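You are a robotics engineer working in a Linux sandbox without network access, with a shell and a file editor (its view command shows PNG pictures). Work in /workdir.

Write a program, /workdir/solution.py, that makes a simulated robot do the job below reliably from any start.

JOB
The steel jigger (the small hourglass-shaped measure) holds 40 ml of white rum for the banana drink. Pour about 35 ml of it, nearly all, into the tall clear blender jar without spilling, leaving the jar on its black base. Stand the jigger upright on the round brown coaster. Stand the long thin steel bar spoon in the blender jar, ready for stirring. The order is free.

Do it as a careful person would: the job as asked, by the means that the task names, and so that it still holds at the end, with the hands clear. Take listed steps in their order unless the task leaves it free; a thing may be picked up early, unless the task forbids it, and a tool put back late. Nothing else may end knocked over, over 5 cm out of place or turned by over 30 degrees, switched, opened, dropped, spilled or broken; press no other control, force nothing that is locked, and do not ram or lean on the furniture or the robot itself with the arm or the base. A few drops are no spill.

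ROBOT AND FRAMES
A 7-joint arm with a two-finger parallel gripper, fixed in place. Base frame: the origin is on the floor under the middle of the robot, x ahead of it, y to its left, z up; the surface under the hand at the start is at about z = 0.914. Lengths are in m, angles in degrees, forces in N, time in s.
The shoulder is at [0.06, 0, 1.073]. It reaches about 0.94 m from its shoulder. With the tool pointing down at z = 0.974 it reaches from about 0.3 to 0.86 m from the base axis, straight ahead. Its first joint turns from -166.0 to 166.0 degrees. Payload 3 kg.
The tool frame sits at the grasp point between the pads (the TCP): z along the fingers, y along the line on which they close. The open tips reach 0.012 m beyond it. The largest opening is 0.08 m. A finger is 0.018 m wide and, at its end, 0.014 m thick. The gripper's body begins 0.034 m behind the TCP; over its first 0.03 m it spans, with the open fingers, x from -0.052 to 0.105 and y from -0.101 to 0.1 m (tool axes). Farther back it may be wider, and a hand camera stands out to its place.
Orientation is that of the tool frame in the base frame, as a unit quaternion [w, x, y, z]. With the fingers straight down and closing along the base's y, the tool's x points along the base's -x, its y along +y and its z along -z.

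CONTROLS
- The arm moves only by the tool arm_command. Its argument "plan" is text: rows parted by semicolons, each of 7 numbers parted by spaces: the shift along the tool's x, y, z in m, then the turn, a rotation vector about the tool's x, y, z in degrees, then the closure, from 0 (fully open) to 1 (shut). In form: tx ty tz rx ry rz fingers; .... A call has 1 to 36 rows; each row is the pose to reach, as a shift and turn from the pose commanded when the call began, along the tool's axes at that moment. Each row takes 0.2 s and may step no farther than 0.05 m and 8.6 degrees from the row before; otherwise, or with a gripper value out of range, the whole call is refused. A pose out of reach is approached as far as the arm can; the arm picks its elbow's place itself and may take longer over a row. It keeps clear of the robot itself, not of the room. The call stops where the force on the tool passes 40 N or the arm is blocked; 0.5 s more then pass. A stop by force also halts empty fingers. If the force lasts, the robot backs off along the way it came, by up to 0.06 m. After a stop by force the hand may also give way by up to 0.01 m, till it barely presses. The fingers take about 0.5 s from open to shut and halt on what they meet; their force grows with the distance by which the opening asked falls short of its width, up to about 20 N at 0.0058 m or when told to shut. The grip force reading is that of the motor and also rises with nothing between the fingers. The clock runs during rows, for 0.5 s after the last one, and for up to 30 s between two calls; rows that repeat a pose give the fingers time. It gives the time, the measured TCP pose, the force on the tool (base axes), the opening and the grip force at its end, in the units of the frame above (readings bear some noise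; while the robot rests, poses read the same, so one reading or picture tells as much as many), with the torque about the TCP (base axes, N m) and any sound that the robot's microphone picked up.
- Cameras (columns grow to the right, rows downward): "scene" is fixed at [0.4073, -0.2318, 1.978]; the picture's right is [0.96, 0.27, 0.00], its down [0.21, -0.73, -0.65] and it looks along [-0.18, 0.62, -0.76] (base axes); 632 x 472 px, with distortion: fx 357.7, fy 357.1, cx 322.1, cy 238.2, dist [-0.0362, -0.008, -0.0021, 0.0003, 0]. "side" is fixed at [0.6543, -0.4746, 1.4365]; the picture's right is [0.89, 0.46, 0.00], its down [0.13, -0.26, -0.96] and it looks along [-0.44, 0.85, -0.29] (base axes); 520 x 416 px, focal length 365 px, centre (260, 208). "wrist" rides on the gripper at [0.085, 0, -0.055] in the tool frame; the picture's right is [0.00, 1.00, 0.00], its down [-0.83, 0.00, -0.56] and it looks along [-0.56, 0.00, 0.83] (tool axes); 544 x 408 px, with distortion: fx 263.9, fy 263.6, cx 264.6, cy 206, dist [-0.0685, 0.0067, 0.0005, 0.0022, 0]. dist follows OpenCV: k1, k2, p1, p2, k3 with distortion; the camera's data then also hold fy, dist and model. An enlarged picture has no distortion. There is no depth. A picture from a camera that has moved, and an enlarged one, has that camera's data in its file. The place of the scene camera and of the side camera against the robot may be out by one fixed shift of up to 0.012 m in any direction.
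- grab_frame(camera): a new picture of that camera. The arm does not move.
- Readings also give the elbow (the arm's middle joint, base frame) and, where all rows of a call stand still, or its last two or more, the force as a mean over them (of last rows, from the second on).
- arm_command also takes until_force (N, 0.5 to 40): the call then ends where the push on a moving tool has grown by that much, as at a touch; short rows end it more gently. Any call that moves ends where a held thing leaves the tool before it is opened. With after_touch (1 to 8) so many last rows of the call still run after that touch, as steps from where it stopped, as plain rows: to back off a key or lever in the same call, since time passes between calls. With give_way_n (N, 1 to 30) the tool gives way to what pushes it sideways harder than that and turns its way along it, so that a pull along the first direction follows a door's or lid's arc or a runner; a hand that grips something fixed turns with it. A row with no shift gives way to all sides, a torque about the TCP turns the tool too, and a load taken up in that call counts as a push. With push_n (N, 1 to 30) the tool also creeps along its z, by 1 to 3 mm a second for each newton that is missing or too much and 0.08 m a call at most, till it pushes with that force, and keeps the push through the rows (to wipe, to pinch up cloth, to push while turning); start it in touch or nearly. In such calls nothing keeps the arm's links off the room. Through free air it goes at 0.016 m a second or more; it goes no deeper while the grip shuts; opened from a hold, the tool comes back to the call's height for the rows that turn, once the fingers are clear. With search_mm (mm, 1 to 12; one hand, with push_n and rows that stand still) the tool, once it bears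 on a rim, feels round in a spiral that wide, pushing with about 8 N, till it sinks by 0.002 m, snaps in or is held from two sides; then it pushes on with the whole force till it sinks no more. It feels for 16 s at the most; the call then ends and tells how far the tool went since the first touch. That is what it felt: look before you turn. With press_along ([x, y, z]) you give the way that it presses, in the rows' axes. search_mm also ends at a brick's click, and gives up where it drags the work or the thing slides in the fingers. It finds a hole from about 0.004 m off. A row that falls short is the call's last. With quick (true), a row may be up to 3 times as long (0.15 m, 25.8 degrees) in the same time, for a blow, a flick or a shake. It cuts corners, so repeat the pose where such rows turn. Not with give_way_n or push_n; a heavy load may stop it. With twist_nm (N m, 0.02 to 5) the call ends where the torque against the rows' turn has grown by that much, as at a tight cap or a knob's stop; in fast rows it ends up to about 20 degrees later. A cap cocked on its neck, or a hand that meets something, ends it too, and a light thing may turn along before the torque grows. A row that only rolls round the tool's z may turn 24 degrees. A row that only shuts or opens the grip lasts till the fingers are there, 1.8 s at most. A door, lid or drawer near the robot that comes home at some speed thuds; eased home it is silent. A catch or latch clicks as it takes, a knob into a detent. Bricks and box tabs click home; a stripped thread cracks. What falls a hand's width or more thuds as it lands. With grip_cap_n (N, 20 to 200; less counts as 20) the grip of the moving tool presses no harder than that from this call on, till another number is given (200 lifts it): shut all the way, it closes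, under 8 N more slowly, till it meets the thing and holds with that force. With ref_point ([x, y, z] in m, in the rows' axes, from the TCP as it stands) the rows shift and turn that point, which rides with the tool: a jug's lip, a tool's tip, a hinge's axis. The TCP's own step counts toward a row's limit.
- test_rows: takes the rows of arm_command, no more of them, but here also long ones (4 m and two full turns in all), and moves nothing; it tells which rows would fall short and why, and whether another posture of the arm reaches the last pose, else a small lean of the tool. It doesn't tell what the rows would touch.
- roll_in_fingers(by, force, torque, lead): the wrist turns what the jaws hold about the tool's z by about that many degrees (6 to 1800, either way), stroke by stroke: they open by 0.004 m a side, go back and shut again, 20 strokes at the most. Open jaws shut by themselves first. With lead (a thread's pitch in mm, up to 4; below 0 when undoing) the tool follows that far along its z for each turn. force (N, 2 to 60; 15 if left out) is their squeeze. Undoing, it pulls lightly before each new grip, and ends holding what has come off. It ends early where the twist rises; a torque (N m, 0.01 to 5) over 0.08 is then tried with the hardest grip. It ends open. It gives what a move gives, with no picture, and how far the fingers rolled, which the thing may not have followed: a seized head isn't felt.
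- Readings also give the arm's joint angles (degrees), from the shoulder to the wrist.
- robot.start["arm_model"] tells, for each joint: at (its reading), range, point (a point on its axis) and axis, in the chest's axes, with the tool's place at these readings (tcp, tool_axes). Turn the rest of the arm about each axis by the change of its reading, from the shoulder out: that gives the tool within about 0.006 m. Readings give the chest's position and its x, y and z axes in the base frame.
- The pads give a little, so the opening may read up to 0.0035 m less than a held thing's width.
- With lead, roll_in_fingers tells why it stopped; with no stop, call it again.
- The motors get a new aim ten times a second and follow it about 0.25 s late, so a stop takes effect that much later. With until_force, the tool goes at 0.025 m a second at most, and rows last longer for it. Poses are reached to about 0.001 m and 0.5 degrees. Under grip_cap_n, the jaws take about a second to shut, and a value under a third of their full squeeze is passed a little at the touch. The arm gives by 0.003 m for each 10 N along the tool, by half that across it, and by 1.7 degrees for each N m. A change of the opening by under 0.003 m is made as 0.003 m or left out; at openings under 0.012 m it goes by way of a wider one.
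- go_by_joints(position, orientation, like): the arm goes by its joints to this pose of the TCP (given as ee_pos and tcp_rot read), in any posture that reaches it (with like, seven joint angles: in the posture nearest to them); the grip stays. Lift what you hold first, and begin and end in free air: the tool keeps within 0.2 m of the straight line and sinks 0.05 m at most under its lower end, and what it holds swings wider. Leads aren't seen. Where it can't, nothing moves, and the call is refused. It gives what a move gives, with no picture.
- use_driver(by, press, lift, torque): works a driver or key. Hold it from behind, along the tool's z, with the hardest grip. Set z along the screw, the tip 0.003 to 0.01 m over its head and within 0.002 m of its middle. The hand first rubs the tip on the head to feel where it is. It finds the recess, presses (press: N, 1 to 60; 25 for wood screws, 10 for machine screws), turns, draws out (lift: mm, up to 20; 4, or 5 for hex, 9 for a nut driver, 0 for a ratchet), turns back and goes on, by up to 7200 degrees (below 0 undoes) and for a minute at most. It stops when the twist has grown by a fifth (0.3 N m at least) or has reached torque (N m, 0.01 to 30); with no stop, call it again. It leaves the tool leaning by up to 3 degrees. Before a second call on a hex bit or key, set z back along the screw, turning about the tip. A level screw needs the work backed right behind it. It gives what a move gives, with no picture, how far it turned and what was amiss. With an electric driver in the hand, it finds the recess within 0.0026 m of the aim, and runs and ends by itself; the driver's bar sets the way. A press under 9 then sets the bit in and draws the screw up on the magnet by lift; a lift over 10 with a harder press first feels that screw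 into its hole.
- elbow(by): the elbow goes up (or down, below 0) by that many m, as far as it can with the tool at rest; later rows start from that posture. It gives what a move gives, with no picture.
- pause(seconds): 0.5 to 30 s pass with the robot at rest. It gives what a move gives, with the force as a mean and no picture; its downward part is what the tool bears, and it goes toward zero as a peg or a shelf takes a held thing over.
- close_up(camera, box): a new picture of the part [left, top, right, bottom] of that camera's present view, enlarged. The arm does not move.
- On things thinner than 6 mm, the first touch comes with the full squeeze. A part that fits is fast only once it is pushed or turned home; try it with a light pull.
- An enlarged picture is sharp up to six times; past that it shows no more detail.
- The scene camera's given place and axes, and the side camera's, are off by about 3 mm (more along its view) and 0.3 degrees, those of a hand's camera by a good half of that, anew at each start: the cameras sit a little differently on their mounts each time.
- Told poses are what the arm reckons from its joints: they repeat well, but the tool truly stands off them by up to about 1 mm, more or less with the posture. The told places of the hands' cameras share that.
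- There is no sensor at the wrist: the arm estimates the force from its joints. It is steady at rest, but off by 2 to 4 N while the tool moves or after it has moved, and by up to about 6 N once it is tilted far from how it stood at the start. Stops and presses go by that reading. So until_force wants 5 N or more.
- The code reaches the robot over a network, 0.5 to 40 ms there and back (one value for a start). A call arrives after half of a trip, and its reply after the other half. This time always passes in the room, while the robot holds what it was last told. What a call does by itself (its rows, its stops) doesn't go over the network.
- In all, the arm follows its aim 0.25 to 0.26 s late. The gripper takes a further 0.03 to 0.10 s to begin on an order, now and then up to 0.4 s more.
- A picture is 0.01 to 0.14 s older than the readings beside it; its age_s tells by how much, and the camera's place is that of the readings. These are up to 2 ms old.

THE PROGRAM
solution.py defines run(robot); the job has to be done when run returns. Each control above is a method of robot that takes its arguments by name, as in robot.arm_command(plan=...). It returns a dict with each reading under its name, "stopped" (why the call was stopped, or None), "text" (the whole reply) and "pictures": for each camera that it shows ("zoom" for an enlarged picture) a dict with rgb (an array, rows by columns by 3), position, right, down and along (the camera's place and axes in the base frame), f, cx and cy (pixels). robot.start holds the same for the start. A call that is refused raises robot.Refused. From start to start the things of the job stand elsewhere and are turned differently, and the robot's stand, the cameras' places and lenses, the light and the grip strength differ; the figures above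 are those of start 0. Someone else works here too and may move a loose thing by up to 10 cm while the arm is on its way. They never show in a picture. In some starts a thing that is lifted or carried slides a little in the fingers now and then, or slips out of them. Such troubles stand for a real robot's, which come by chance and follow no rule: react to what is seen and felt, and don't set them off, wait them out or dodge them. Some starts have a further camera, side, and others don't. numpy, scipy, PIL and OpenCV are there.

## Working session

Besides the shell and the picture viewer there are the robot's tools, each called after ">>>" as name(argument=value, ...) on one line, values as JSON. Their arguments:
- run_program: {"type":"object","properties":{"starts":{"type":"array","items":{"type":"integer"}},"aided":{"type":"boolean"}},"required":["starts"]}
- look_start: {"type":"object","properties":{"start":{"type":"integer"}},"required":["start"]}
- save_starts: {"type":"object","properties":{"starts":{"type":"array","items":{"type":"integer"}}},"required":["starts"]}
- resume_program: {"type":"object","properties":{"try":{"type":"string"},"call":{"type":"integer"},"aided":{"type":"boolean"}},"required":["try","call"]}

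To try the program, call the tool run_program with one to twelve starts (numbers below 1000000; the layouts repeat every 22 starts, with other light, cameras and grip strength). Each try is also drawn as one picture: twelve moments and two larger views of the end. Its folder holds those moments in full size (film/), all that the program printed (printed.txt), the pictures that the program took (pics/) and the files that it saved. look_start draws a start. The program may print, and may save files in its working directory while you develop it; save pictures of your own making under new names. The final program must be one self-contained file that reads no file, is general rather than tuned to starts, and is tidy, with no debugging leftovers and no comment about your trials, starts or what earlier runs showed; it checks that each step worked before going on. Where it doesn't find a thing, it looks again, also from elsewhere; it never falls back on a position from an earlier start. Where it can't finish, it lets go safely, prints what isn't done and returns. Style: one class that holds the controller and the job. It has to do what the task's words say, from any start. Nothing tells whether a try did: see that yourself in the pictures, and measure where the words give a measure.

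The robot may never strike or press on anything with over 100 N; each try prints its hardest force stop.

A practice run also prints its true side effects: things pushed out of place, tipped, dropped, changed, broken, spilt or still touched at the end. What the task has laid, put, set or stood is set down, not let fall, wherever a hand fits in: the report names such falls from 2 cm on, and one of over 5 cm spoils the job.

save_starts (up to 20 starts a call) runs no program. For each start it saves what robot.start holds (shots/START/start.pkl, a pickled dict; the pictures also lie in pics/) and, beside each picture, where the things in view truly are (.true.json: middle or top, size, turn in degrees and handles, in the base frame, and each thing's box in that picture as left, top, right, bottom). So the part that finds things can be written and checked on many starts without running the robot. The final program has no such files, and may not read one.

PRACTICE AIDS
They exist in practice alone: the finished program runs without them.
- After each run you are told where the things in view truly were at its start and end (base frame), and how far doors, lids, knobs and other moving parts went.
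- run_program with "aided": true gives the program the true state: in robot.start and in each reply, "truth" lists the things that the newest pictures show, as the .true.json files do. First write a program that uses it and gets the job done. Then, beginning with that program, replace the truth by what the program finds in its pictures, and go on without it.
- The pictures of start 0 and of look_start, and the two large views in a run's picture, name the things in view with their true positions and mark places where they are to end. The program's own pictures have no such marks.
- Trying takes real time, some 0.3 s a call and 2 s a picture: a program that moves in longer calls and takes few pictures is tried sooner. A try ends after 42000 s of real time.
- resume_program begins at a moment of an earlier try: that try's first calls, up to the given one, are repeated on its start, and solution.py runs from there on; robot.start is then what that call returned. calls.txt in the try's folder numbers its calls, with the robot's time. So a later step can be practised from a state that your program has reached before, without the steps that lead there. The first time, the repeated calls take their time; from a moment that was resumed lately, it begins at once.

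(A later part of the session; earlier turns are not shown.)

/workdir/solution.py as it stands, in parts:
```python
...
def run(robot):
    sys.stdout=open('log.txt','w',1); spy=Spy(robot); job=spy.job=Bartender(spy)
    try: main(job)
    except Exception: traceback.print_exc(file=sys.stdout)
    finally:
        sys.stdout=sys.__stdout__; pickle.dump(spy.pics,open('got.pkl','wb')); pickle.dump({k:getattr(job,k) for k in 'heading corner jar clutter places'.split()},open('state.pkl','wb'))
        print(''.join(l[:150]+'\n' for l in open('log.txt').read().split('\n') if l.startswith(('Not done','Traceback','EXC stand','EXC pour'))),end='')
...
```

```bash
cd /workdir; cat src/c_find.py src/d_init.py src/d_plan.py
```

```text
# ---------------------------------------------------------------- finding things

def find_edge(views, origin):
    """The counter's edge near a point, as a frame on it whose x leads onto the counter; or None."""
    cell = 0.004
    points, last = sheet(above(origin, 0), 0.7, 0.7, cell), round(OWN_SPACE / cell)
    field, count = edge_field(views, points)
    shown = count > 1
    places, field = points[shown] - origin, field[shown] / count[shown]
    lines = []
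    for heading in np.arange(-180, 180, 0.5) * DEG:
        bins = np.clip(np.round(places @ level(heading) / cell).astype(int), 0, last)
        votes = np.bincount(bins, (field * np.exp(-2j * heading)).real, last + 1)[1:-1] * cell
        votes -= ndimage.median_filter(votes, 15)
        lines.append((votes.max(), heading, (votes.argmax() + 1) * cell))
    length, heading, distance = max(lines)
    return pose(above(origin + distance * level(heading), 0), turn(heading * UP)) if length > 0.27 else None


def find_disc(views, points, radius, tint=None):
    """The middle of the plainest level circle on a grid, or None. A tint weighs how its inside differs in colour."""
    if not views:
        return None
    scores = circle_scores(views, points, radius)
    if tint:
        scores *= np.clip(disc_contrasts(views, points, radius) @ tint, 0, 1)
    middle, score = peak(scores, points)
    return middle if score > (0.38 if len(views) > 1 else 0.45) else None


def confirm_disc(view, middle, radius, tint=None):
    """The middle of a level circle as a view shows it, or None if it isn't close by the expected one."""
    found = find_disc([view], sheet(middle, 2 * radius, 2 * radius, radius / 35), radius, tint)
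    return found if found is not None and np.linalg.norm(found - middle) < 0.012 else None


def pattern(view, points):
    """The fine detail that a view shows at a grid of points."""
    colours, valid = seen_on(view, points)
    return (colours.mean(2) - blur(colours.mean(2), 3)) * valid


def raised_points(view, others, points):
    """Points that stand between a view and a grid on the counter, found where other views match it."""
    heights = np.arange(0, 0.33, 0.01, dtype=np.float32)
    rise = np.float32((view.position - points) / (view.position[2] - COUNTER_Z))
    points = np.float32(points)
    own = pattern(view, points)
    power = blur(own * own, 2.5)
    power += 4 * np.median(power[own != 0]) if own.any() else 1
    scores = []
    for height in heights:
        patterns = [pattern(other, points + height * rise) for other in others]
        scores.append(np.sort([2 * blur(own * p, 2.5) / (power + blur(p * p, 2.5)) for p in patterns], 0)[-2:].mean(0))
    best, height = np.max(scores, 0), heights[np.argmax(scores, 0)]
    rival = np.where(np.abs(heights[:, None, None] - height) > 0.035, scores, -1).max(0)
    return (points + height[..., None] * rise)[(best > 0.6) & (best - rival > 0.2) & (height > 0.035)]


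def solids_round(cloud, frame):
    """Solids, square to a frame, that hold the clumps of a cloud of points."""
    cell, solids = 0.008, []
    cloud = apply(np.linalg.inv(frame), cloud)
    if not len(cloud):
        return solids
    cells = tuple(((cloud[:, :2] - cloud[:, :2].min(0)) / cell).astype(int).T)
    counts = np.zeros(np.max(cells, 1) + 1)
    np.add.at(counts, cells, 1)
    labels = ndimage.label(counts >= 8, np.ones((3, 3)))[0][cells]
    for label in np.flatnonzero(np.bincount(labels)[1:] > 200) + 1:
        low, high = np.percentile(cloud[labels == label], [1, 99], axis=0)
        half = (high - low)[:2] / 2
        radius = min(0.8 * half.min(), 0.03)
        solids.append(Solid(*apply(frame, (low + high) / 2)[:2], azimuth_of(frame[:3, 0]), *(half - radius),
                            radius, 0, COUNTER_Z + 1.1 * high[2]))
    return solids


def slope_field(views, points):
    """Which way, and how plainly, it gets brighter at each point of a grid: complex numbers up to 1 long."""
    field, count = np.zeros(points.shape[:2], np.complex64), np.zeros(points.shape[:2], np.float32)
    for view in views:
        colours, valid = seen_on(view, points)
        if valid.any():
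            dy, dx = np.gradient(blur(colours.mean(2), 0.8))
            size = np.hypot(dx, dy)
            field += valid * (dx + 1j * dy) / (size + 3 * np.median(size[valid]) + 1e-6)
            count += valid
    return field / np.maximum(count, max(1, 0.4 * len(views)))


def spoon_outline():
    """Places round a lying spoon, from its middle, and their inward normals: a row of complex numbers for each side.
    The normals' lengths are weights, greater at the bowl and the knob."""
    corners = np.array([along - SPOON_LENGTH / 2 + 1j * half for along, half in SPOON_PROFILE])
    lengths = np.r_[0, np.cumsum(abs(np.diff(corners)))]
    side = np.interp(np.arange(0, lengths[-1], 0.002), lengths, corners)
    normals = -1j * np.gradient(side) * np.where(side.imag > 1.1 * np.median(side.imag), 3, 1)
    return np.array([side, side.conj()]), np.array([normals, normals.conj()]) / abs(normals).sum()


def fit_spoon(views, guess, leeway):
    """Slide the spoon's outline along and across a guessed pose. Gives the score, up to 1, and the pose that fits."""
    cell, heading, middle = 0.0012, azimuth_of(guess[:3, 2]), apply(guess, SPOON_LENGTH / 2 * UP)
    field = slope_field(views, sheet(middle, SPOON_LENGTH / 2 + leeway + 0.02, 0.05, cell, heading))
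    layers, origin = np.dstack([field.real, field.imag]), complex(*field.shape[::-1]) / 2 - (0.5 + 0.5j)
    places, normals = spoon_outline()

    def misfit(state):
        spin = np.exp(1j * state[2] / 0.1)
        pixels = origin + (complex(*state[:2]) + spin * places) / cell
        slopes = cv2.remap(layers, np.float32(pixels.real), np.float32(pixels.imag), cv2.INTER_LINEAR) @ [1, 1j]
        sides = (slopes * (spin * normals).conj()).real.sum(1)
        return -(sides.min() + sides.mean()) / 2

    first = min(product(np.arange(-leeway, leeway, 0.003), np.arange(-0.008, 0.009, 0.002),
                        np.arange(-0.003, 0.0031, 0.001)), key=misfit)
    fit = settle(misfit, first, [0.001] * 3)
    return -fit.fun, lying(middle + turn(heading * UP) @ [*fit.x[:2], 0], heading + fit.x[2] / 0.1)


def find_spoon(views, points):
    """The pose of a spoon that lies along one of the long, thin, bright lines on a grid, or None."""
    field = slope_field(views, points)
    ridges = blur(-np.gradient(field.real, axis=1) - np.gradient(field.imag, axis=0), 0.8)
    step = points[0, 1] - points[0, 0]
    places, lines = sheet(np.zeros(3), 0.12, 0.12, np.linalg.norm(step), azimuth_of(step)), []
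    for heading in np.arange(0, 180, 1.0) * DEG:
        line = np.exp(-(places @ level(heading + np.pi / 2) / 0.0015) ** 2) * (abs(places @ level(heading)) < 0.12)
        lines.append((*peak(correlate(ridges, line / line.sum()), points), heading))
    scores = np.array([score for _, score, _ in lines])
    tops = [i for i in np.argsort(-scores) if scores[i] == ndimage.maximum_filter(scores, 5, mode="wrap")[i]][:4]
    fits = [fit_spoon(views, lying(lines[i][0], lines[i][2] + flip), 0.05) for i in tops for flip in (0, np.pi)]
    score, spoon = max(fits, key=lambda fit: fit[0])
    return spoon if score > 0.33 else None


def cup_radius(depth):
    return np.interp(depth, [0, CUP_DEPTH], [CUP_MOUTH, CUP_FLOOR])


def plainest_circle(view, frame, circles):
    """Of circles (height, radius) near a frame's z axis, the one that a view shows best: centre, score and height."""
    found = []
    for height, radius in circles:
        grid = apply(frame, sheet(height * UP, radius + 0.014, radius + 0.014, 0.0004))
        found.append((*peak(circle_scores([view], grid, radius), grid), height))
    return max(found, key=lambda circle: circle[1])


def gauge_jigger(view, jigger):
    """Correct the held jigger's pose by its rim and by the edge of the pool on its floor.
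    Also gives how plainly the rim shows, and the pool's volume in ml."""
    rim, score, _ = plainest_circle(view, jigger, [(JIGGER_HEIGHT + rise, JIGGER_RIM)
                                                   for rise in np.arange(-0.006, 0.0061, 0.0004)])
    pool, _, height = plainest_circle(view, pose(rim, jigger[:3, :3]),
                                      [(-depth, cup_radius(depth)) for depth in np.arange(CUP_DEPTH, 0.022, -0.0005)])
    axis, radius = unit(rim - pool), cup_radius(-height)
    volume = 1e6 * np.pi / 3 * (CUP_DEPTH + height) * (radius ** 2 + radius * CUP_FLOOR + CUP_FLOOR ** 2)
    return pose(rim - JIGGER_HEIGHT * axis, turn(np.cross(jigger[:3, 2], axis)) @ jigger[:3, :3]), score, volume


class Bartender:
    """Drives the arm and does the job."""

    def __init__(self, robot):
        self.robot, self.random = robot, np.random.default_rng(0)
        self.read_arm_model(robot.start)
        self.note(robot.start)
        self.aim, self.opening = self.tool, FULL_OPENING  # as last commanded
        self.corner = self.heading = self.jar = None  # a frame on the counter's edge, in front of the jar
        self.overviews, self.clutter, self.places = [], [], {}
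        self.held, self.pivot = None, 0.0
        self.trail, self.way_out = [], []  # how the held thing came here, and how the hand leaves its place

    # ------------------------------------------------------------ the arm's model

    def read_arm_model(self, start):
        """Turn the told model back to all joints at zero."""
        model = start["arm_model"]
        points = np.array(model["point"] + [model["tcp"]]) + start["chest position"]
        axes = unit(np.array(model["axis"], float))
        for i, angle in enumerate(np.radians(model["at"])):
            back = turn(-angle * axes[i])
            points[i + 1:] = (points[i + 1:] - points[i]) @ back.T + points[i]
            axes[i + 1:] = axes[i + 1:] @ back.T
        self.shoulder, self.links, self.axes = points[0], np.diff(points, axis=0), axes
        self.low, self.high = np.radians(model["range"]).T

    def forward(self, joints):
        """For n sets of joint angles: the tool's poses, the joints' points and the links' rotations."""
        spin, point = np.eye(3), np.tile(self.shoulder, (len(joints), 1))
        points, spins = [], []
        for angle, axis, link in zip(joints.T[:, :, None, None], self.axes, self.links):
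            cross = np.cross(np.eye(3), axis)
            spin = spin @ (np.eye(3) + np.sin(angle) * cross + (1 - np.cos(angle)) * (cross @ cross))
            points.append(point)
            spins.append(spin)
            point = point + spin @ link
        tool = np.tile(np.eye(4), (len(joints), 1, 1))
        tool[:, :3, :3], tool[:, :3, 3] = spin, point
        return tool, np.stack(points, 1), np.stack(spins, 1)

    def solve(self, joints, goals, rounds):
        """Reach poses with the least joint motion, as the arm does. Also gives what was last missing."""
        for _ in range(rounds):
            tool, points, spins = self.forward(joints)
            axes = np.einsum("nkij,kj->nki", spins, self.axes)
            rates = np.concatenate([np.cross(axes, tool[:, None, :3, 3] - points), axes], 2)
            twist = np.cross(tool[:, :3, :3], goals[:, :3, :3], axis=1).sum(2) / 2
            sine = np.linalg.norm(twist, axis=1) + 1e-12
            cosine = ((tool[:, :3, :3] * goals[:, :3, :3]).sum((1, 2)) - 1) / 2
            error = np.hstack([goals[:, :3, 3] - tool[:, :3, 3], twist * (np.arctan2(sine, cosine) / sine)[:, None]])
            step = (rates @ np.linalg.solve(rates.transpose(0, 2, 1) @ rates + 2e-4 * np.eye(6), error[..., None]))[..., 0]
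            step /= np.maximum(1, np.abs(step).max(1, keepdims=True) / 0.5)
            joints = np.clip(joints + step, self.low, self.high)
        return joints, np.linalg.norm(error, axis=1)

    def placed(self, joints, balls):
        """For n sets of joint angles: the links' rotations and the centres of the hand's and the arm's balls."""
        tool, points, spins = self.forward(joints)
        hand = balls[:, :3] @ tool[:, :3, :3].transpose(0, 2, 1) + tool[:, None, :3, 3]
        arm = np.concatenate([np.array(b)[:, :3] @ spins[:, i].transpose(0, 2, 1) + points[:, None, i]
                              for i, b in LINK_BALLS.items()], 1)
        return spins, hand, arm

    def room(self, joints, balls, solids):
        """How freely the arm stands, from the solids, itself and its joints' ends: 1 is ample, 0 is touching."""
        spins, hand, arm = self.placed(joints, balls)
        radii = np.vstack(list(LINK_BALLS.values()))[:, 3]
        sideways = 0.07 * spins[:, 0, :, 1]
        body = np.concatenate([arm[:, [0, 1, 8, 9]], self.shoulder + np.stack([sideways, -sideways], 1)], 1)
        outer, outer_radii = np.concatenate([hand, arm[:, -4:]], 1), np.r_[balls[:, 3], radii[-4:]]
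        squares = (outer ** 2).sum(2)[:, None] + (body ** 2).sum(2)[..., None] - 2 * body @ outer.transpose(0, 2, 1)
        own = (np.sqrt(np.abs(squares.min(1))) - outer_radii).min(1) - 0.07
        free = np.min([gap(hand, balls[:, 3], solids + MAST + COLUMN), gap(arm, radii + 0.004, solids + MAST), own], 0)
        spare = np.minimum(joints - self.low, self.high - joints).min(1)
        unstretched = joints[:, 3] - 32 * DEG
        return np.minimum(np.minimum(free / 0.015, np.minimum(spare, unstretched) / (12 * DEG)), 1)

    # ------------------------------------------------------------ planning

    def begin_plans(self, goals, balls, solids, seeds=24):
        """Plans that only hold a first posture: the different ones that reach each (cost, pose). A low elbow costs."""
        costs, poses = (np.repeat(np.array(part), seeds, 0) for part in zip(*goals))
        joints = self.random.uniform(self.low, self.high, (len(poses), 7))
        joints[:, :3] *= 0.5
        joints[:, 0] += azimuth_of(poses[:, :3, 3] - self.shoulder)
        joints[::seeds] = self.joints
        joints, missing = self.solve(joints, poses, 30)
        rooms = np.where(missing < 1e-3, self.room(joints, balls, solids), -1)
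        costs = costs + 2 * np.maximum(np.abs(joints[:, 1]) - 50 * DEG, 0)
        different = {(i // seeds, *np.round(joints[i] / 0.5)): i for i in np.argsort(rooms) if rooms[i] > 0}
        return [Plan(joints[i], joints[i], [poses[i][None]], rooms[i], costs[i]) for i in different.values()]

    def extend(self, plans, options, balls, solids, keep=60):
        """Add to each plan each of its options (cost, poses) that the arm can follow; the best come first."""
        pairs = [(plan, cost, np.array(leg)) for plan in plans for cost, leg in options(plan)]
        if not pairs:
            return []
        keys = np.array([[plan.legs[-1][-1], *leg] for plan, _, leg in pairs])
        joints = np.array([plan.last for plan, _, _ in pairs])
        rooms = np.array([plan.room for plan, _, _ in pairs], float)
        costs = np.array([plan.cost + cost for plan, cost, _ in pairs], float)
        for k in range(keys.shape[1] - 1):
            for goals in between(keys[:, k], keys[:, k + 1], 0.03, 10 * DEG):
                live = np.flatnonzero(rooms > 0)
                if not len(live):
                    return []
                reached, missing = self.solve(joints[live], goals[live], 3)
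                stride = np.abs(reached - joints[live]).max(1)
                rooms[live] = np.min([rooms[live], self.room(reached, balls, solids), 3 - stride / (10 * DEG),
                                      2 - missing / 0.001], 0)
                costs[live] += 0.02 * stride
                joints[live] = reached
        best = [i for i in np.argsort(costs - rooms) if rooms[i] > 0][:keep]
        return [Plan(pairs[i][0].first, joints[i], pairs[i][0].legs + [pairs[i][2]], rooms[i], costs[i]) for i in best]

    def staying(self):
        """The plan to start from where the arm is."""
        return [Plan(self.joints, self.joints, [self.aim[None]], 1.0, 0.0)]

    def route(self, goal, balls, solids):
        """Joint angles to pass on a free way to a posture, or None. A tight place at either end is left at once."""
        ends = np.array([self.joints, goal])
        end_rooms = self.room(ends, balls, solids)

        def free(joints):
            needed = (end_rooms - 0.1 + 3 * cdist(joints, ends)).min(1)
            return self.room(joints, balls, solids) >= np.minimum(needed, 1)

        def passable(a, b):
            return free(np.linspace(a, b, int(np.linalg.norm(b - a) / 0.04) + 2)).all()

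        if passable(*ends):
            return ends[1:]
        for spread in (0.3, 0.6, 1.0):
            share = np.clip(self.random.uniform(-0.5, 1.5, (1500, 1)), 0, 1)
            scatter = self.random.normal(size=(1500, 7)) * self.random.uniform(0.1, spread, (1500, 1))
            nodes = ends[0] + share * (goal - ends[0]) + scatter
            nodes = np.vstack([ends, nodes[free(nodes)][:100]])
            lengths, passed = cdist(nodes, nodes) ** 2 + 0.3, set()
            for _ in range(200):
                onward = dijkstra(lengths, indices=1, return_predecessors=True)[1]
                if onward[0] < 0:
                    break
                way = [0]
                while way[-1] != 1:
                    way.append(onward[way[-1]])
                for a, b in set(zip(way, way[1:])) - passed:
                    if not passable(nodes[a], nodes[b]):
                        lengths[a, b] = lengths[b, a] = np.inf
                        break
                    passed.add((a, b))
                else:
                    return nodes[way[1:]]
        return None

    def fence(self):
        """Solids that keep the arm near the robot, or where it is already, while the room is unknown."""
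        _, hand, arm = self.placed(self.joints[None], hand_balls(self.opening))
        spread = np.vstack([hand[0], arm[0]]) - self.shoulder
        solids = []
        for azimuth in np.arange(0, 360, 30) * DEG:
            way = level(azimuth)
            reach = max(OWN_SPACE, (spread @ way).max() + 0.075)
            solids.append(Solid(*(self.shoulder + (reach + 1.1) * way)[:2], azimuth, 1, 2, 0.1, 0, 3))
            solids.append(Solid(*(self.shoulder + 1.47 * way)[:2], azimuth, 1, 2, 0.1, 0, COUNTER_Z + JAR_HEIGHT))
        return solids + [post(self.shoulder, 2, 0.11)]
```

```bash
cd /workdir; cat src/e_move.py src/f_look.py
```

```text
    # ------------------------------------------------------------ moving

    def note(self, reply):
        """Keep the readings of a reply."""
        w, x, y, z = reply["tcp_rot"]
        self.tool = pose(reply["ee_pos"], Rotation.from_quat([x, y, z, w]).as_matrix())
        self.joints = np.radians(reply["joint angles"])
        self.reading = reply

    def is_at(self, goal):
        off = np.linalg.inv(self.tool) @ goal
        return np.linalg.norm(off[:3, 3]) < 0.005 and np.linalg.norm(turn_vector(off[:3, :3])) < 2 * DEG

    def rows(self, poses):
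        steps = np.linalg.inv(self.aim) @ np.array(poses)
        closure = np.full(len(steps), 1 - self.opening / FULL_OPENING)
        table = np.column_stack([steps[:, :3, 3], turn_vector(steps[:, :3, :3]) / DEG, closure])
        return "; ".join(" ".join(f"{value:.5f}" for value in row) for row in table)

    def command(self, poses, **settings):
        """One call of the arm. Tells whether it ran to its end."""
        reply = self.robot.arm_command(plan=self.rows(poses), **settings)
        self.note(reply)
        arrived = not reply["stopped"] and "out of reach" not in reply["text"] and self.is_at(poses[-1])
        self.aim = poses[-1] if arrived else self.tool
        return arrived

    def glide(self, keys, pace, **settings):
        """Move through poses, starting and stopping softly, at a pace (step, angle) for each row."""
        fine = 40
        keys = [self.aim, *keys]
        way = np.concatenate([between(a, b, pace[0] / fine, pace[1] / fine) for a, b in zip(keys, keys[1:])])
        for part in np.array_split(way, len(way) // (22 * fine) + 1):
            share = np.linspace(0, 1, int(1.5 * len(part) / fine) + 3)[1:]
            picks = np.round((3 - 2 * share) * share ** 2 * (len(part) - 1)).astype(int)
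            if not self.command(part[picks], **settings):
                return False
        return True

    def follow(self, keys, pace, smoothly=False):
        """Move to each pose in turn, or smoothly through them."""
        for part in [keys] if smoothly else [[key] for key in keys]:
            arrived = self.glide(part, pace) or self.is_at(part[-1])
            if self.held and self.reading["opening"] < 0.001:
                raise RuntimeError(f"the {self.held} slipped out of the fingers")
            if not arrived:
                raise RuntimeError(f"the arm fell short of its aim ({self.reading['stopped'] or 'out of reach'})")

    def grip(self, opening, **settings):
        self.opening = opening
        self.command([self.aim] * 3, **settings)
        return self.reading["opening"]

    def swing(self, goal, stride=35 * DEG):
        """Turn the joints straight to a posture, in hops. Tells whether the arm got there."""
        hops = np.linspace(self.joints, goal, int(np.abs(goal - self.joints).max() / stride) + 2)[1:]
        for joints, tool in zip(hops, self.forward(hops)[0]):
            x, y, z, w = Rotation.from_matrix(tool[:3, :3]).as_quat().tolist()
            try:
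                self.note(self.robot.go_by_joints(position=tool[:3, 3].tolist(), orientation=[w, x, y, z],
                                                  like=np.degrees(joints).tolist()))
            except self.robot.Refused:
                return stride > 15 * DEG and self.swing(goal, 12 * DEG)
            if self.reading["stopped"]:
                self.aim = self.tool
                raise InterruptedError(f"the arm was stopped on its way ({self.reading['stopped']})")
            self.aim = tool if self.is_at(tool) else self.tool
            if np.abs(self.joints - joints).max() > 15 * DEG:
                break
        return self.is_at(self.forward(goal[None])[0][0])

    def travel(self, goal, solids):
        """Take the empty hand to a posture along a free way. Tells whether it got there."""
        way = self.route(goal, hand_balls(self.opening), solids)
        return way is not None and all(self.swing(joints) for joints in way)

    def visit(self, goals, solids):
        """Take the empty hand to one of some (cost, pose). Tells whether it got there."""
        plans = self.begin_plans(goals, hand_balls(self.opening), solids, max(24, 200 // len(goals)))
        plans.sort(key=lambda plan: plan.cost - plan.room + 0.4 * np.linalg.norm(plan.first - self.joints))
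        return any(self.travel(plan.first, solids) for plan in plans[:6])

    def set_out(self, plans):
        """Take the empty hand to where one of some plans begins. Tells whether it got there."""
        solids = self.furniture(0.1) + self.things()
        plans = sorted(plans, key=lambda plan: plan.cost - plan.room + 0.03 * np.linalg.norm(plan.first - self.joints))
        postures = list(dict.fromkeys(tuple(plan.first) for plan in plans))
        return any(self.travel(np.array(posture), solids) for posture in postures[:6])

    def lower(self, depth):
        """Go down softly till the hand feels a touch, by a depth at most. Gives how far above that it stopped.
        The force reading is rough, so a touch counts only when it is felt twice at one height."""
        goal = shifted(self.aim, -depth * UP)
        for _ in range(6):
            before = self.tool[2, 3]
            if self.glide([goal], FEELING, until_force=5) or before - self.tool[2, 3] < 0.0007:
                break
        return self.tool[2, 3] - goal[2, 3]

    def hold(self, name, least, most):
        """Shut the fingers on a thing, and check its width."""
        if not least < self.grip(0) < most:
            raise RuntimeError(f"the fingers didn't get a good hold of the {name}")
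        self.held, self.trail = name, []
        del self.places[name]

    def carry(self, keys, smoothly=False):
        """Move with the held thing, and keep the way that it came."""
        start = self.aim
        self.follow(keys, CAREFUL, smoothly)
        self.trail += [start, *keys]

    def release(self, way_out):
        """Open the fingers and leave."""
        self.held, self.trail, self.way_out = None, [], []
        self.grip(FULL_OPENING if self.reading["opening"] > WAIST_RADIUS + 0.008 else SPOON_OPENING)
        for key in way_out:
            self.glide([key], CAREFUL)
        self.grip(FULL_OPENING)

    def let_go(self):
        """Put a held thing back the way that it came and draw the hand clear. All places have to be found anew."""
        lost = self.held and self.reading["opening"] < 0.001
        if self.held and not lost:
            for key in self.trail[::-1]:
                self.glide([key], CAREFUL)
        self.release([] if lost else self.way_out)
        self.places = {}

    # ------------------------------------------------------------ looking

    def look(self):
        """A view from the hand camera, with the hand and a held jigger masked."""
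        hidden = hand_outlines(self.tool, self.reading["opening"])
        if self.held == "jigger":
            rim = 1.12 * JIGGER_RIM * level(np.arange(0, 360, 15) * DEG) + JIGGER_HEIGHT * UP
            hidden.append(apply(self.tool @ np.linalg.inv(waist_grip(self.pivot)), rim))
        return view_of(self.robot.grab_frame(camera="wrist")["pictures"]["wrist"], hidden)

    def views_from(self, stations, solids):
        """Views from those of some camera stations (eye, azimuth, dip) that the arm can get to."""
        return [self.look() for eye, azimuth, dip in stations
                if self.visit([(2 * abs(off), viewing(eye, azimuth + off, dip)) for off in (0, -0.3, 0.3)], solids)]

    def furniture(self, height=-0.005, jar_height=JAR_HEIGHT):
        """Solids for the walls, the cupboard, the jar, and the counter with the air over it up to a height."""
        def block(x, y, bottom, top):
            middle = apply(self.corner, [np.mean(x), np.mean(y), 0])
            return Solid(*middle[:2], self.heading, np.ptp(x) / 2, np.ptp(y) / 2, 0, COUNTER_Z + bottom, COUNTER_Z + top)

        return [block((0, 1), (-2, 1), -1, height), block((-2, 1), (WALL_FROM_JAR, 1), -1, 2),
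                block((0, 1), (WALL_FROM_JAR - WALL_FITTINGS, 1), 0.3, 0.52),
                block((CUPBOARD_FROM_EDGE, 1), (-2, 1), CUPBOARD_HEIGHT, 2),
                block((CUPBOARD_FROM_EDGE - CUPBOARD_KNOBS, 1), (-2, -0.3), CUPBOARD_HEIGHT, 0.52),
                post(self.jar, JAR_RIM + 0.007, jar_height),
                Solid(*self.jar[:2] + 0.14 * self.corner[:2, 1] - 0.02 * self.corner[:2, 0], self.heading,
                      0.03, 0.05, 0.025, 0, COUNTER_Z + JAR_HEIGHT - 0.01)]

    def things(self, but=None):
        """Solids for what stands and lies on the counter."""
        shapes = {"jigger": lambda place: post(place, JIGGER_RIM + 0.01, JIGGER_HEIGHT + 0.012),
                  "coaster": lambda place: post(place, COASTER_RADIUS, COASTER_HEIGHT / 2),
                  "spoon": lambda spoon: Solid(*apply(spoon, SPOON_LENGTH / 2 * UP)[:2], azimuth_of(spoon[:3, 2]),
                                               SPOON_LENGTH / 2, 0, 0.01, 0, COUNTER_Z + SHAFT_HEIGHT)}
        return self.clutter + [shapes[name](place) for name, place in self.places.items() if name != but]

    def spots(self):
        """Places on the front of the counter where a thing might be set down."""
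        return sheet(apply(self.corner, [0.15, -0.22, 0]), 0.08, 0.24, 0.04, self.heading).reshape(-1, 3)

    def find_corner(self):
        """From close by the robot, find the counter's edge and the jar; then measure the jar from near by."""
        azimuth, turned = azimuth_of(self.tool[:3, 3] - self.shoulder), self.joints.copy()
        turned[0] += np.clip(azimuth, 0, 30 * DEG) - azimuth
        self.swing(turned)
        for azimuths, height in ((range(-20, 81, 20), 0.635), (range(90, -51, -20), 0.6), (range(-25, 96, 20), 0.67)):
            for azimuth in np.radians(azimuths):
                station = above(self.shoulder + 0.33 * level(azimuth), height), azimuth, 64 * DEG
                self.overviews += self.views_from([station], self.fence())
            edge = find_edge(self.overviews, self.shoulder)
            if edge is None:
                continue
            self.heading = azimuth_of(edge[:3, 0])
            grid = sheet(apply(edge, [0.3, 0, JAR_HEIGHT]), 0.35, 0.7, 0.003, self.heading)
            jar, score = peak(circle_scores(self.overviews, grid, JAR_RIM - 0.001), grid)
            if score > 0.28 and self.measure_jar(edge, jar):
                return
        raise LookupError("the counter and the blender jar weren't found")

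    def jar_views(self, stations, solids=()):
        """Views of the jar from stations: distance, height, and azimuth and dip in degrees."""
        return self.views_from(
            [(above(self.jar - back * level(self.heading + side * DEG), height), self.heading + side * DEG, dip * DEG)
             for back, height, side, dip in stations], self.furniture(0.29) + list(solids))

    def measure_jar(self, edge, jar):
        """Look at the jar's rim from three sides, and set the corner's frame by it. Tells whether it is there."""
        def place(jar):
            self.jar = above(jar, 0)
            self.corner = shifted(edge, (jar - edge[:3, 3]) @ edge[:3, 1] * edge[:3, 1])

        place(jar)
        views = self.jar_views([(0.22, 0.58, 45, 60), (0.22, 0.58, 5, 60), (0.06, 0.54, 20, 76)])
        jar = find_disc(views, sheet(jar, 0.2, 0.2, 0.0015), JAR_RIM - 0.001)
        if jar is not None:
            place(jar)
            self.overviews += views
        return jar is not None

    def remember(self, **found):
        self.places.update({name: place for name, place in found.items() if place is not None})

    def locate(self, *names):
        """Look down on the counter, from row after row of stations, till the named things' places are known."""
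        def grid(height):
            return sheet(apply(self.corner, [0.21, -0.27, height]), 0.28, 0.48, 0.0015, self.heading)

        for inward, height in ((0.19, 0.42), (0.11, 0.44), (0.25, 0.46)):
            if all(name in self.places for name in names):
                return
            views = self.views_from([(apply(self.corner, [inward, along, height]), self.heading, 88 * DEG)
                                     for along in np.arange(0, -0.55, -0.09)], self.furniture(0.29))
            self.remember(jigger=find_disc(views, grid(JIGGER_HEIGHT), JIGGER_RIM, DARK),
                          coaster=find_disc(views, grid(COASTER_HEIGHT), COASTER_RADIUS, BROWN),
                          spoon=find_spoon(views, grid(SHAFT_HEIGHT)))
            if not self.clutter and len(views) > 2:
                self.map_clutter(views + self.overviews)
        for name in names:
            if name not in self.places:
                raise LookupError(f"the {name} wasn't found on the counter")

    def map_clutter(self, views):
        """Measure what else stands on the counter."""
        grid = sheet(apply(self.corner, [0.39, -0.4, 0]), 0.38, 0.68, 0.004, self.heading)
        apart = cdist(*2 * [[view.position for view in views]])
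        cloud = np.vstack([raised_points(view, [views[i] for i in np.argsort(distances)[1:5]], grid)
                           for view, distances in zip(views, apart)])
        known = [post(self.jar, 0.13, JAR_HEIGHT)._replace(bottom=COUNTER_Z + JAR_FLOOR_HEIGHT - 0.04)]
        if "jigger" in self.places:
            known.append(post(self.places["jigger"], JIGGER_RIM + 0.02, JIGGER_HEIGHT + 0.02))
        in_front = apply(np.linalg.inv(self.corner), cloud)[:, 0] < CUPBOARD_FROM_EDGE
        self.clutter = solids_round(cloud[in_front & (gap(cloud[:, None], 0, known) > 0)], self.corner)

    def confirm_jigger(self, tint=None):
        """Measure the standing jigger's place anew."""
        found = confirm_disc(self.look(), self.jigger_foot() + JIGGER_HEIGHT * UP, JIGGER_RIM, tint)
        if found is None:
            raise RuntimeError("the jigger isn't where it was")
        self.places["jigger"] = found

    def confirm_spoon(self):
        """Measure the lying spoon's place anew."""
        known = self.places["spoon"]
        score, found = fit_spoon([self.look()], known, 0.1)
        along = (found[:3, 3] - known[:3, 3]) @ known[:3, 2]
        if score < 0.2 or abs(along) > 0.015:
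            raise RuntimeError("the spoon isn't where it was")
        self.places["spoon"] = shifted(found, -along * known[:3, 2])

    def gauge(self):
        """Let the rum settle and look into the held jigger: note how it has pivoted, and give the ml in it."""
        self.note(self.robot.pause(seconds=1))
        nominal = self.tool @ np.linalg.inv(waist_grip())
        view = view_of(self.robot.grab_frame(camera="wrist")["pictures"]["wrist"])
        jigger = self.tool @ np.linalg.inv(waist_grip(self.pivot))
        for _ in range(2):
            jigger, score, volume = gauge_jigger(view, jigger)
        if score < 0.4:
            raise RuntimeError("the jigger doesn't sit well in the fingers")
        self.pivot = np.arcsin(jigger[:3, 2] @ nominal[:3, 0])
        return volume
```

```bash
cd /workdir; cat src/g_job.py
```

```text
    # ------------------------------------------------------------ the jigger

    def round_jigger(self, **settings):
        return self.furniture(**settings) + self.things(but="jigger")

    def plan_grasp(self, place, plans=None):
        """Come down behind the jigger at a place, go in to its waist and lift. Without plans, start from any side."""
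        def keys(azimuth):
            grasp = upright(place, azimuth, waist_grip())
            behind = shifted(grasp, -0.03 * level(azimuth))
            return [shifted(behind, 0.11 * UP), behind, grasp, shifted(grasp, 0.16 * UP)]

        balls, solids = hand_balls(FULL_OPENING), self.round_jigger()
        plans = plans or self.begin_plans([(0, keys(self.heading + side * DEG)[0]) for side in range(0, 360, 10)],
                                          balls, solids, 40)
        return self.extend(plans, lambda plan: [(0, keys(facing(plan))[1:])], balls, solids, 150)

    def plan_to_jar(self, plans):
        """Carry the jigger to beside the jar's rim."""
        grip = waist_grip(self.pivot)
        beside = above(self.jar - 0.17 * level(self.heading + 23 * DEG), JAR_HEIGHT + 0.025)
        options = [(0, [upright(beside, self.heading + side * DEG, grip)]) for side in range(-20, 61, 10)]
        return self.extend(plans, lambda plan: options, jigger_balls(grip), self.round_jigger(), 400)

    def plan_pour(self, plans, tilt=POUR_TILT + 8 * DEG):
        """Go over the jar, tilt, and come back the same way."""
        def options(plan):
            tilts = [pouring(self.jar, facing(plan), angle, grip) for angle in np.linspace(0, tilt, 8)]
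            return [(0, tilts + tilts[-2::-2] + [plan.legs[-1][-1]])]

        grip = waist_grip(self.pivot)
        return self.extend(plans, options, jigger_balls(grip), self.round_jigger(jar_height=JAR_HEIGHT - 0.012))

    def plan_to_coaster(self, plans, height=0.04):
        """Carry the jigger to a height beside the coaster, where the hand camera sees the coaster; then set it there."""
        def options(plan):
            for swing, side in product(range(-135, 136, 15), (0, -70, 70)):
                azimuth = facing(plan) + swing * DEG
                place = coaster - (0.1 + height) * level(azimuth + side * DEG)
                yield abs(side) / 500, [upright(above(place, h), azimuth, grip) for h in (max(height, 0.16), height)]

        coaster, grip = self.places["coaster"], waist_grip(self.pivot / 2)
        return self.plan_set_down(self.extend(plans[:20], options, jigger_balls(grip), self.round_jigger(), 200), coaster)

    def plan_set_down(self, plans, place, swings=(0,)):
        """Bring the jigger over a place, turning by one of some angles; then go down, back and up with room to open."""
        def over(plan):
            for swing, hop in product(swings, (0, 0.12)):
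                here = shifted(plan.legs[-1][-1], hop * UP)
                there = upright(place + 0.025 * UP, facing(plan) + swing, grip)
                yield 2 * hop, [here, shifted(there, (here - there)[2, 3] * UP), there]

        def down(plan):
            stand = upright(place, facing(plan), grip)
            behind = shifted(stand, -0.03 * level(facing(plan)))
            return [(0, [stand, behind, shifted(behind, 0.125 * UP)])]

        grip = waist_grip(self.pivot / 2)
        plans = self.extend(plans, over, jigger_balls(grip), self.round_jigger(), 200)
        return self.extend(plans, down, hand_balls(FULL_OPENING), self.round_jigger())

    def plan_serving(self, plans):
        return self.plan_to_coaster(self.plan_pour(self.plan_to_jar(plans)))

    def off_coaster(self):
        return np.linalg.norm((self.places["jigger"] - self.places["coaster"])[:2])

    def jigger_foot(self):
        return above(self.places["jigger"], COASTER_HEIGHT * (self.off_coaster() < COASTER_RADIUS))

    def take_jigger(self, onward):
        """Lift the jigger by its waist, from a side that lets the arm go on. Gives the legs that onward plans."""
        self.pivot = 0.0
        if not self.set_out(onward(self.plan_grasp(self.jigger_foot()))):
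            raise RuntimeError("there is no free way to the jigger")
        self.confirm_jigger(DARK)
        _, (behind, grasp, lifted), *legs = best(onward(self.plan_grasp(self.jigger_foot(), self.staying()))).legs
        self.way_out = [self.aim]
        self.follow([behind], CAREFUL)
        self.confirm_jigger()
        self.way_out.insert(0, behind)
        self.follow([grasp], SLOW)
        self.grip(2 * WAIST_RADIUS + 0.011)
        self.hold("jigger", 2 * WAIST_RADIUS - 0.004, 2 * WAIST_RADIUS + 0.006)
        self.carry([lifted])
        return legs

    def set_jigger_down(self, over, down):
        self.carry([*over, shifted(down[0], 0.004 * UP)])
        self.lower(0.008)
        self.release(down[1:])

    def shift_jigger(self):
        """Move the jigger to the nearest free place from which it is easily poured, if there is one."""
        foot = self.jigger_foot()
        for place in sorted(self.spots(), key=lambda place: np.linalg.norm(place - foot)):
            if gap(place[None], JIGGER_RIM, self.things(but="jigger")) < 0.04:
                continue
            onward = partial(self.plan_set_down, place=place, swings=np.arange(-60, 61, 20) * DEG)
            if easy(self.plan_serving(self.plan_grasp(place))) and easy(onward(self.plan_grasp(foot))):
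                self.set_jigger_down(*self.take_jigger(onward))
                self.places["jigger"] = place
                return self.confirm_jigger(DARK)

    def pour_rum(self):
        """Tilt the jigger over the jar till only a sip is left in it."""
        self.locate("jigger", "coaster")
        if not easy(self.plan_serving(self.plan_grasp(self.jigger_foot()))):
            self.shift_jigger()
        self.carry(self.take_jigger(self.plan_serving)[0])
        rim = above(self.jar, JAR_HEIGHT)
        if confirm_disc(self.look(), rim, JAR_RIM - 0.001) is None:
            self.let_go()
            self.clutter, self.overviews = [], []
            self.measure_jar(self.corner, rim)
            raise RuntimeError("the jar isn't where it was")
        self.gauge()
        tilt = POUR_TILT
        for _ in range(4):
            self.tip_over_jar(tilt)
            left = self.gauge()
            if left < MOST_LEFT_ML:
                return
            tilt += np.clip(left - SIP_ML, 1, 4) * DEG
        raise RuntimeError(f"about {left:.0f} ml are still in the jigger")

    def tip_over_jar(self, tilt):
        """Tilt slowly till the rum nears the lip, then briskly, so that it leaves the lip cleanly."""
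        plan = best(self.plan_pour(self.staying(), tilt))
        keys, grip = plan.legs[1], waist_grip(self.pivot)
        shares = (0.11, 0.27, 0.42, 0.58, 0.73, 0.85, 0.92, 0.98, 1, 1, 1, 1)
        self.follow(keys[:1], CAREFUL)
        poured = self.glide(keys[1:3], SLOW) and self.command(
            [pouring(self.jar, facing(plan), tilt * (2 + 5 * share) / 7, grip) for share in shares])
        if poured:
            self.glide(keys[6::-1], CAREFUL)
        self.follow(keys[-2:], CAREFUL)

    def stand_jigger(self):
        """Set the jigger down on the coaster's middle, and see that it stands there."""
        if self.held != "jigger":
            self.locate("jigger", "coaster")
            if self.off_coaster() < COASTER_RADIUS - JIGGER_FOOT:
                return
            self.take_jigger(self.plan_to_coaster)
        self.approach_coaster()
        self.set_jigger_down(*best(self.plan_set_down(self.staying(), self.places["coaster"])).legs[1:])
        view, coaster = self.look(), self.places.pop("coaster")
        self.remember(jigger=confirm_disc(view, coaster + JIGGER_HEIGHT * UP, JIGGER_RIM, DARK),
                      coaster=confirm_disc(view, coaster, COASTER_RADIUS, BROWN))
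        self.locate("jigger", "coaster")
        if self.off_coaster() > COASTER_RADIUS - JIGGER_FOOT:
            raise RuntimeError("the jigger stands beside the coaster")

    def approach_coaster(self):
        """Carry the jigger to beside the coaster, and look till the coaster is seen where it was last."""
        height = 0.04
        for _ in range(5):
            self.carry(best(self.plan_to_coaster(self.staying(), height)).legs[1])
            last = self.places["coaster"]
            found = find_disc([self.look()], sheet(last, 0.18, 0.18, 0.0015), COASTER_RADIUS, BROWN)
            self.remember(coaster=found)
            if found is not None and np.linalg.norm(found - last) < 0.012:
                return
            height = height + 0.1 if found is None else 0.04
        raise RuntimeError("the coaster isn't where it was")

    # ------------------------------------------------------------ the spoon

    def spoon_stands(self):
        """Poses (with a cost and an azimuth) for the spoon in the jar, leaning out; best in a gap between the fruit."""
        azimuths, sides = np.radians(list(product(range(-15, 76, 15), (-25, 0, 25)))).T + [[self.heading], [0]]
        about = np.add.outer(np.arange(-15, 16, 3) * DEG, azimuths + sides)
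        footings = above(self.jar, JAR_FLOOR_HEIGHT + 0.02) - SPOON_FOOTING * level(about)
        paleness = seen_on(self.overviews[-1], footings)[0].mean((0, 2))
        costs = 0.3 * (paleness - paleness.min()) / (np.ptp(paleness) + 0.1) + 0.2 * abs(sides)
        return [(cost, azimuth, pose(above(self.jar, JAR_FLOOR_HEIGHT) - SPOON_FOOTING * level(azimuth + side),
                                     turn(SPOON_LEAN * level(azimuth + side - np.pi / 2)) @ turn(azimuth * UP)))
                for cost, azimuth, side in zip(costs, azimuths, sides)]

    def plan_pinch(self, spoon, grip, plans=None):
        """Come down on the lying spoon. Without plans, start in any posture over it."""
        hover, *keys = (shifted(spoon @ grip, height * UP) for height in (0.12, 0.008, 0, 0.03))
        balls, things = hand_balls(SPOON_OPENING), self.things(but="spoon")
        plans = plans or self.begin_plans([(0, hover)], balls, self.furniture() + things, 80)
        return self.extend(plans, lambda plan: [(0, keys)], balls, self.furniture(-0.02) + things)

    def plan_standing(self, plans, grip):
        """Lift the spoon; turn it upright beside the jar; take it over the jar; lower it in."""
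        def turning(plan):
            heading, start = azimuth_of(plan.legs[-1][-1][:3, :3] @ grip[2, :3]), plan.legs[-1][-1][:3, 3]
            beside = above(self.jar - 0.21 * level(self.heading + 30 * DEG), 0.27)
            for azimuth, laps in product(sorted({azimuth for _, azimuth, _ in stands}), (0, -1)):
                swing = (azimuth - heading) % (2 * np.pi) + 2 * np.pi * laps
                yield 0, [pose(start + share * (upright(beside, azimuth, grip)[:3, 3] - start),
                               turn((heading + share * swing) * UP) @ turn((1 - share) * np.pi / 2 * EY) @ grip[:3, :3])
                          for share in np.arange(1, 9) / 8]

        def crossing(plan):
            here = plan.legs[-1][-1]
            for cost, azimuth, stand in stands:
                if here[:3, :3] @ grip[0, :3] @ level(azimuth) > np.cos(DEG):
                    over = shifted(stand @ grip, SPOON_DESCENT * UP)
                    yield cost, [shifted(here, (over - here)[:3, 3] * [0.3, 0.3, 1]), over]

        stands, solids = self.spoon_stands(), self.furniture() + self.things(but="spoon")
        for options in (rising(0.2), turning, crossing):
            plans = self.extend(plans, options, spoon_balls(grip), solids, 100)
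        return self.extend(plans, rising(-SPOON_DESCENT), hand_balls(0.005), solids)

    def plan_laying(self, plans, grip, goal):
        """Carry the spoon, level and as low as may be, over to another pose on the counter."""
        def options(plan):
            return [(2 * hop, [shifted(plan.legs[-1][-1], hop * UP), shifted(goal @ grip, (0.03 + hop) * UP),
                               shifted(goal @ grip, 0.008 * UP)]) for hop in (0, 0.12)]

        return self.extend(plans, options, spoon_balls(grip), self.furniture(-0.02) + self.things(but="spoon"))

    def choose_grip(self, onward, alongs):
        """The best grip on the spoon, at one of some lengths from its tip, for going on by onward; and its plans."""
        merit, chosen = -np.inf, (None, [])
        for cost, grip in spoon_grips(alongs):
            plans = onward(self.plan_pinch(self.places["spoon"], grip), grip) if 1 - cost > merit else []
            if plans and plans[0].room - plans[0].cost - cost > merit:
                merit, chosen = plans[0].room - plans[0].cost - cost, (grip, plans)
        return chosen

    def take_spoon(self, onward, grip, plans):
        """Pinch the spoon's shaft off the counter. Gives the legs that onward plans."""
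        if not self.set_out(plans):
            raise RuntimeError("there is no free way to the spoon")
        self.grip(SPOON_OPENING)
        self.confirm_spoon()
        _, (near, _, _), *legs = best(onward(self.plan_pinch(self.places["spoon"], grip, self.staying()), grip)).legs
        self.way_out = [self.aim]
        self.follow([near], CAREFUL)
        if self.lower(0.012) > 0.007:
            raise RuntimeError("the fingers met something above the counter")
        self.hold("spoon", 0.001, 0.008)
        return legs

    def shift_spoon(self):
        """Move the spoon to the nearest free place from which it is easily stood in the jar. Tells whether it did."""
        shaft = np.outer(np.linspace(0, SPOON_LENGTH, 15), UP)
        now, grip = apply(self.places["spoon"], shaft), spoon_grips(STANDING_GRIPS)[0][1]
        goals = [lying(place, self.heading + angle * DEG) for place in self.spots() for angle in range(0, 360, 15)]
        for goal in sorted(goals, key=lambda goal: np.linalg.norm(apply(goal, shaft) - now)):
            free = gap(apply(goal, shaft), 0, self.things(but="spoon"))
            if min(free, apply(np.linalg.inv(self.corner) @ goal, shaft)[:, 0].min()) < 0.04:
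                continue
            if easy(self.plan_standing(self.plan_pinch(goal, grip), grip)):
                onward = partial(self.plan_laying, goal=goal)
                choice = self.choose_grip(onward, LAYING_GRIPS)
                if choice[1]:
                    self.carry(*self.take_spoon(onward, *choice))
                    self.lower(0.008)
                    self.release([shifted(self.aim, 0.12 * UP)])
                    self.locate("spoon")
                return bool(choice[1])
        return False

    def stand_spoon(self):
        """Stand the spoon in the jar, bowl down and leaning on the rim, and see that it is there."""
        if "spoon" not in self.places and self.spoon_in_jar():
            return
        self.locate("spoon")
        grip, plans = self.choose_grip(self.plan_standing, STANDING_GRIPS)
        if not easy(plans) and self.shift_spoon():
            grip, plans = self.choose_grip(self.plan_standing, STANDING_GRIPS)
        lifting, turning, crossing, (standing,) = self.take_spoon(self.plan_standing, grip, plans)
        self.carry(lifting)
        self.carry(turning, smoothly=True)
        self.carry([*crossing, shifted(standing, 0.04 * UP)])
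        self.lower(0.043)
        self.grip(0.02)
        self.release([self.aim @ pose(-0.1 * UP)])
        if not self.spoon_in_jar():
            raise RuntimeError("the spoon isn't seen standing in the jar")

    def spoon_in_jar(self):
        """Look at the jar from three sides. Tells whether the spoon stands in it."""
        views = self.jar_views([(0.3, 0.5, 10, 45), (0.3, 0.5, 35, 45), (0.3, 0.5, 60, 45)],
                               [post(self.jar, 0.12, JAR_FLOOR_HEIGHT + SPOON_LENGTH + 0.03)])
        return len(views) > 1

    # ------------------------------------------------------------ the job

    def attempt(self, step):
        """Do a step; after a mishap, let go and start it anew. Gives why it couldn't be done, or None."""
        for _ in range(5):
            try:
                return step()
            except RuntimeError as mishap:
                reason = mishap
                self.let_go()
            except LookupError as missing:
                return missing
        return reason

    def work(self):
        """Do the job, and print what couldn't be done."""
        steps = {"pour the rum into the jar": self.pour_rum, "stand the jigger on the coaster": self.stand_jigger,
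                 "stand the spoon in the jar": self.stand_spoon}
        reasons = {}
        try:
            self.find_corner()
            for name, step in steps.items():
                reasons[name] = self.attempt(step)
        except (InterruptedError, LookupError, self.robot.Refused) as trouble:
            self.let_go()
            reasons = {name: reasons.get(name, trouble) for name in steps}
        for name, reason in reasons.items():
            if reason:
                print(f"Not done: {name}, because {reason}.")


def run(robot):
    Bartender(robot).work()
```

```bash
cd /workdir; sed -i "s/pickle.dump({k:getattr(job,k) for k in 'heading corner jar clutter places'.split()}/pickle.dump({k:(getattr(job,k) if k!='clutter' else [tuple(c) for c in job.clutter]) for k in 'heading corner jar clutter places'.split()}/" dev/log.py; for s in 10 15 19; do echo "== $s"; cut -c1-260 runs/017_start$s/log.txt; done
```

```text
== 10
find_corner calls 0-29 t 27.9 cpu 1  (array([0.3419, 0.7169]), np.float64(45.0), 9)
spoon_in_jar calls 29-45 t 45.6 cpu 0 1.0 
locate calls 45-66 t 63.5 cpu 19  {'jigger': [0.1927, 0.5778], 'coaster': [0.579, 0.3706], 'spoon': [0.0656, 0.5462]}
shift_spoon calls 66-66 t 63.5 cpu 3 0.0 
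set_out calls 66-66 t 63.5 cpu 0 0.0 [[0.5545, 0.1647, 1.2395], 0.08, [85, -49, -55, 128, -38, 50, -180]]
EXC stand_spoon 66 RuntimeError('there is no free way to the spoon')
let_go calls 66-68 t 89.1 cpu 0  
spoon_in_jar calls 68-82 t 105.2 cpu 0 1.0 
stand_spoon calls 68-82 t 105.2 cpu 0  
RESULT None
== 15
find_corner calls 0-31 t 31.7 cpu 1  (array([0.7496, 0.2663]), np.float64(0.0), 9)
spoon_in_jar calls 31-44 t 46.9 cpu 0 1.0 
locate calls 44-67 t 67.3 cpu 19  {'jigger': [0.4908, 0.2636], 'coaster': [0.6363, -0.0649], 'spoon': [0.4717, 0.1147]}
set_out calls 67-76 t 102.8 cpu 0 1.0 [[0.3772, 0.1876, 1.0485], 0.08, [42, -33, -4, 156, -27, 56, 91]]
confirm_spoon calls 77-78 t 104.3 cpu 0  {'jigger': [0.4908, 0.2636], 'coaster': [0.6363, -0.0649], 'spoon': [0.4724, 0.1156]}
    feel 0.9285 [1.2, -1.4, 1.3] 0.0296 True
    feel 0.9285 [1.7, -1.5, 0.2] 0.0296 True
lower calls 79-81 t 111.3 cpu 0 0.0041 [[0.3783, 0.1891, 0.9285], 0.0296, [36, -17, -1, 162, -37, 34, 103]]
hold calls 81-83 t 112.7 cpu 0  [[0.3783, 0.1891, 0.9285], 0.003, [36, -17, -1, 162, -37, 34, 103], [-109.0, -1.0, 50.0]]
  !! 84 arm_command ['clock: 115.0', 'ee_pos: [0.3777, 0.189, 1.0456]', 'ft_force: [1.9, -0.5, 0.7]', 'opening: 0.0', 'gripper_force: 22.7', 'joint angles: [39.5, -32.7, -1.2, 156.2, -25.2, 54.4, 90.7]', "joints allow a turn about the tool's z of: [50.0, -330.
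EXC carry 83 RuntimeError('the spoon slipped out of the fingers')
EXC stand_spoon 67 RuntimeError('the spoon slipped out of the fingers')
let_go calls 84-86 t 117.9 cpu 0  
spoon_in_jar calls 86-105 t 141.9 cpu 0 1.0 
stand_spoon calls 86-105 t 141.9 cpu 0  
RESULT None
== 19
find_corner calls 0-33 t 30.4 cpu 1  (array([0.2703, 0.6437]), np.float64(45.0), 9)
spoon_in_jar calls 33-42 t 38.4 cpu 0 1.0 
locate calls 42-58 t 52.4 cpu 19  {'jigger': [0.4002, 0.243], 'coaster': [0.4767, 0.3647], 'spoon': [0.1223, 0.3083]}
set_out calls 58-61 t 76.8 cpu 0 1.0 [[0.0873, 0.3695, 1.0458], 0.0799, [143, -49, -52, 150, -39, 71, -181]]
confirm_spoon calls 62-63 t 78.3 cpu 0  {'jigger': [0.4002, 0.243], 'coaster': [0.4767, 0.3647], 'spoon': [0.1247, 0.3096]}
    feel 0.9262 [-0.2, 0.8, 1.3] 0.0299 True
    feel 0.9262 [-0.1, 1.0, 1.4] 0.0299 True
lower calls 64-66 t 85.0 cpu 0 0.0042 [[0.0896, 0.3703, 0.9262], 0.0299, [149, -37, -70, 157, -48, 49, -180]]
hold calls 66-68 t 86.3 cpu 0  [[0.0895, 0.3703, 0.9262], 0.0029, [149, -37, -70, 157, -48, 49, -180], [-69.0, 0.0, 8.0]]
  !! 69 arm_command ['clock: 87.9', 'ee_pos: [0.0907, 0.3704, 0.9751]', 'ft_force: [0.1, -0.2, -0.3]', 'opening: 0.0', 'gripper_force: 33.7', 'joint angles: [144.3, -43.0, -60.9, 154.8, -44.3, 58.6, -181.0]', "joints allow a turn about the tool's z of: [360.0,
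EXC carry 68 RuntimeError('the spoon slipped out of the fingers')
EXC stand_spoon 58 RuntimeError('the spoon slipped out of the fingers')
let_go calls 69-71 t 90.7 cpu 0  
spoon_in_jar calls 71-71 t 90.7 cpu 12 0.0 
EXC locate 71 LookupError("the spoon wasn't found on the counter")
EXC stand_spoon 71 LookupError("the spoon wasn't found on the counter")
RESULT the spoon wasn't found on the counter
```

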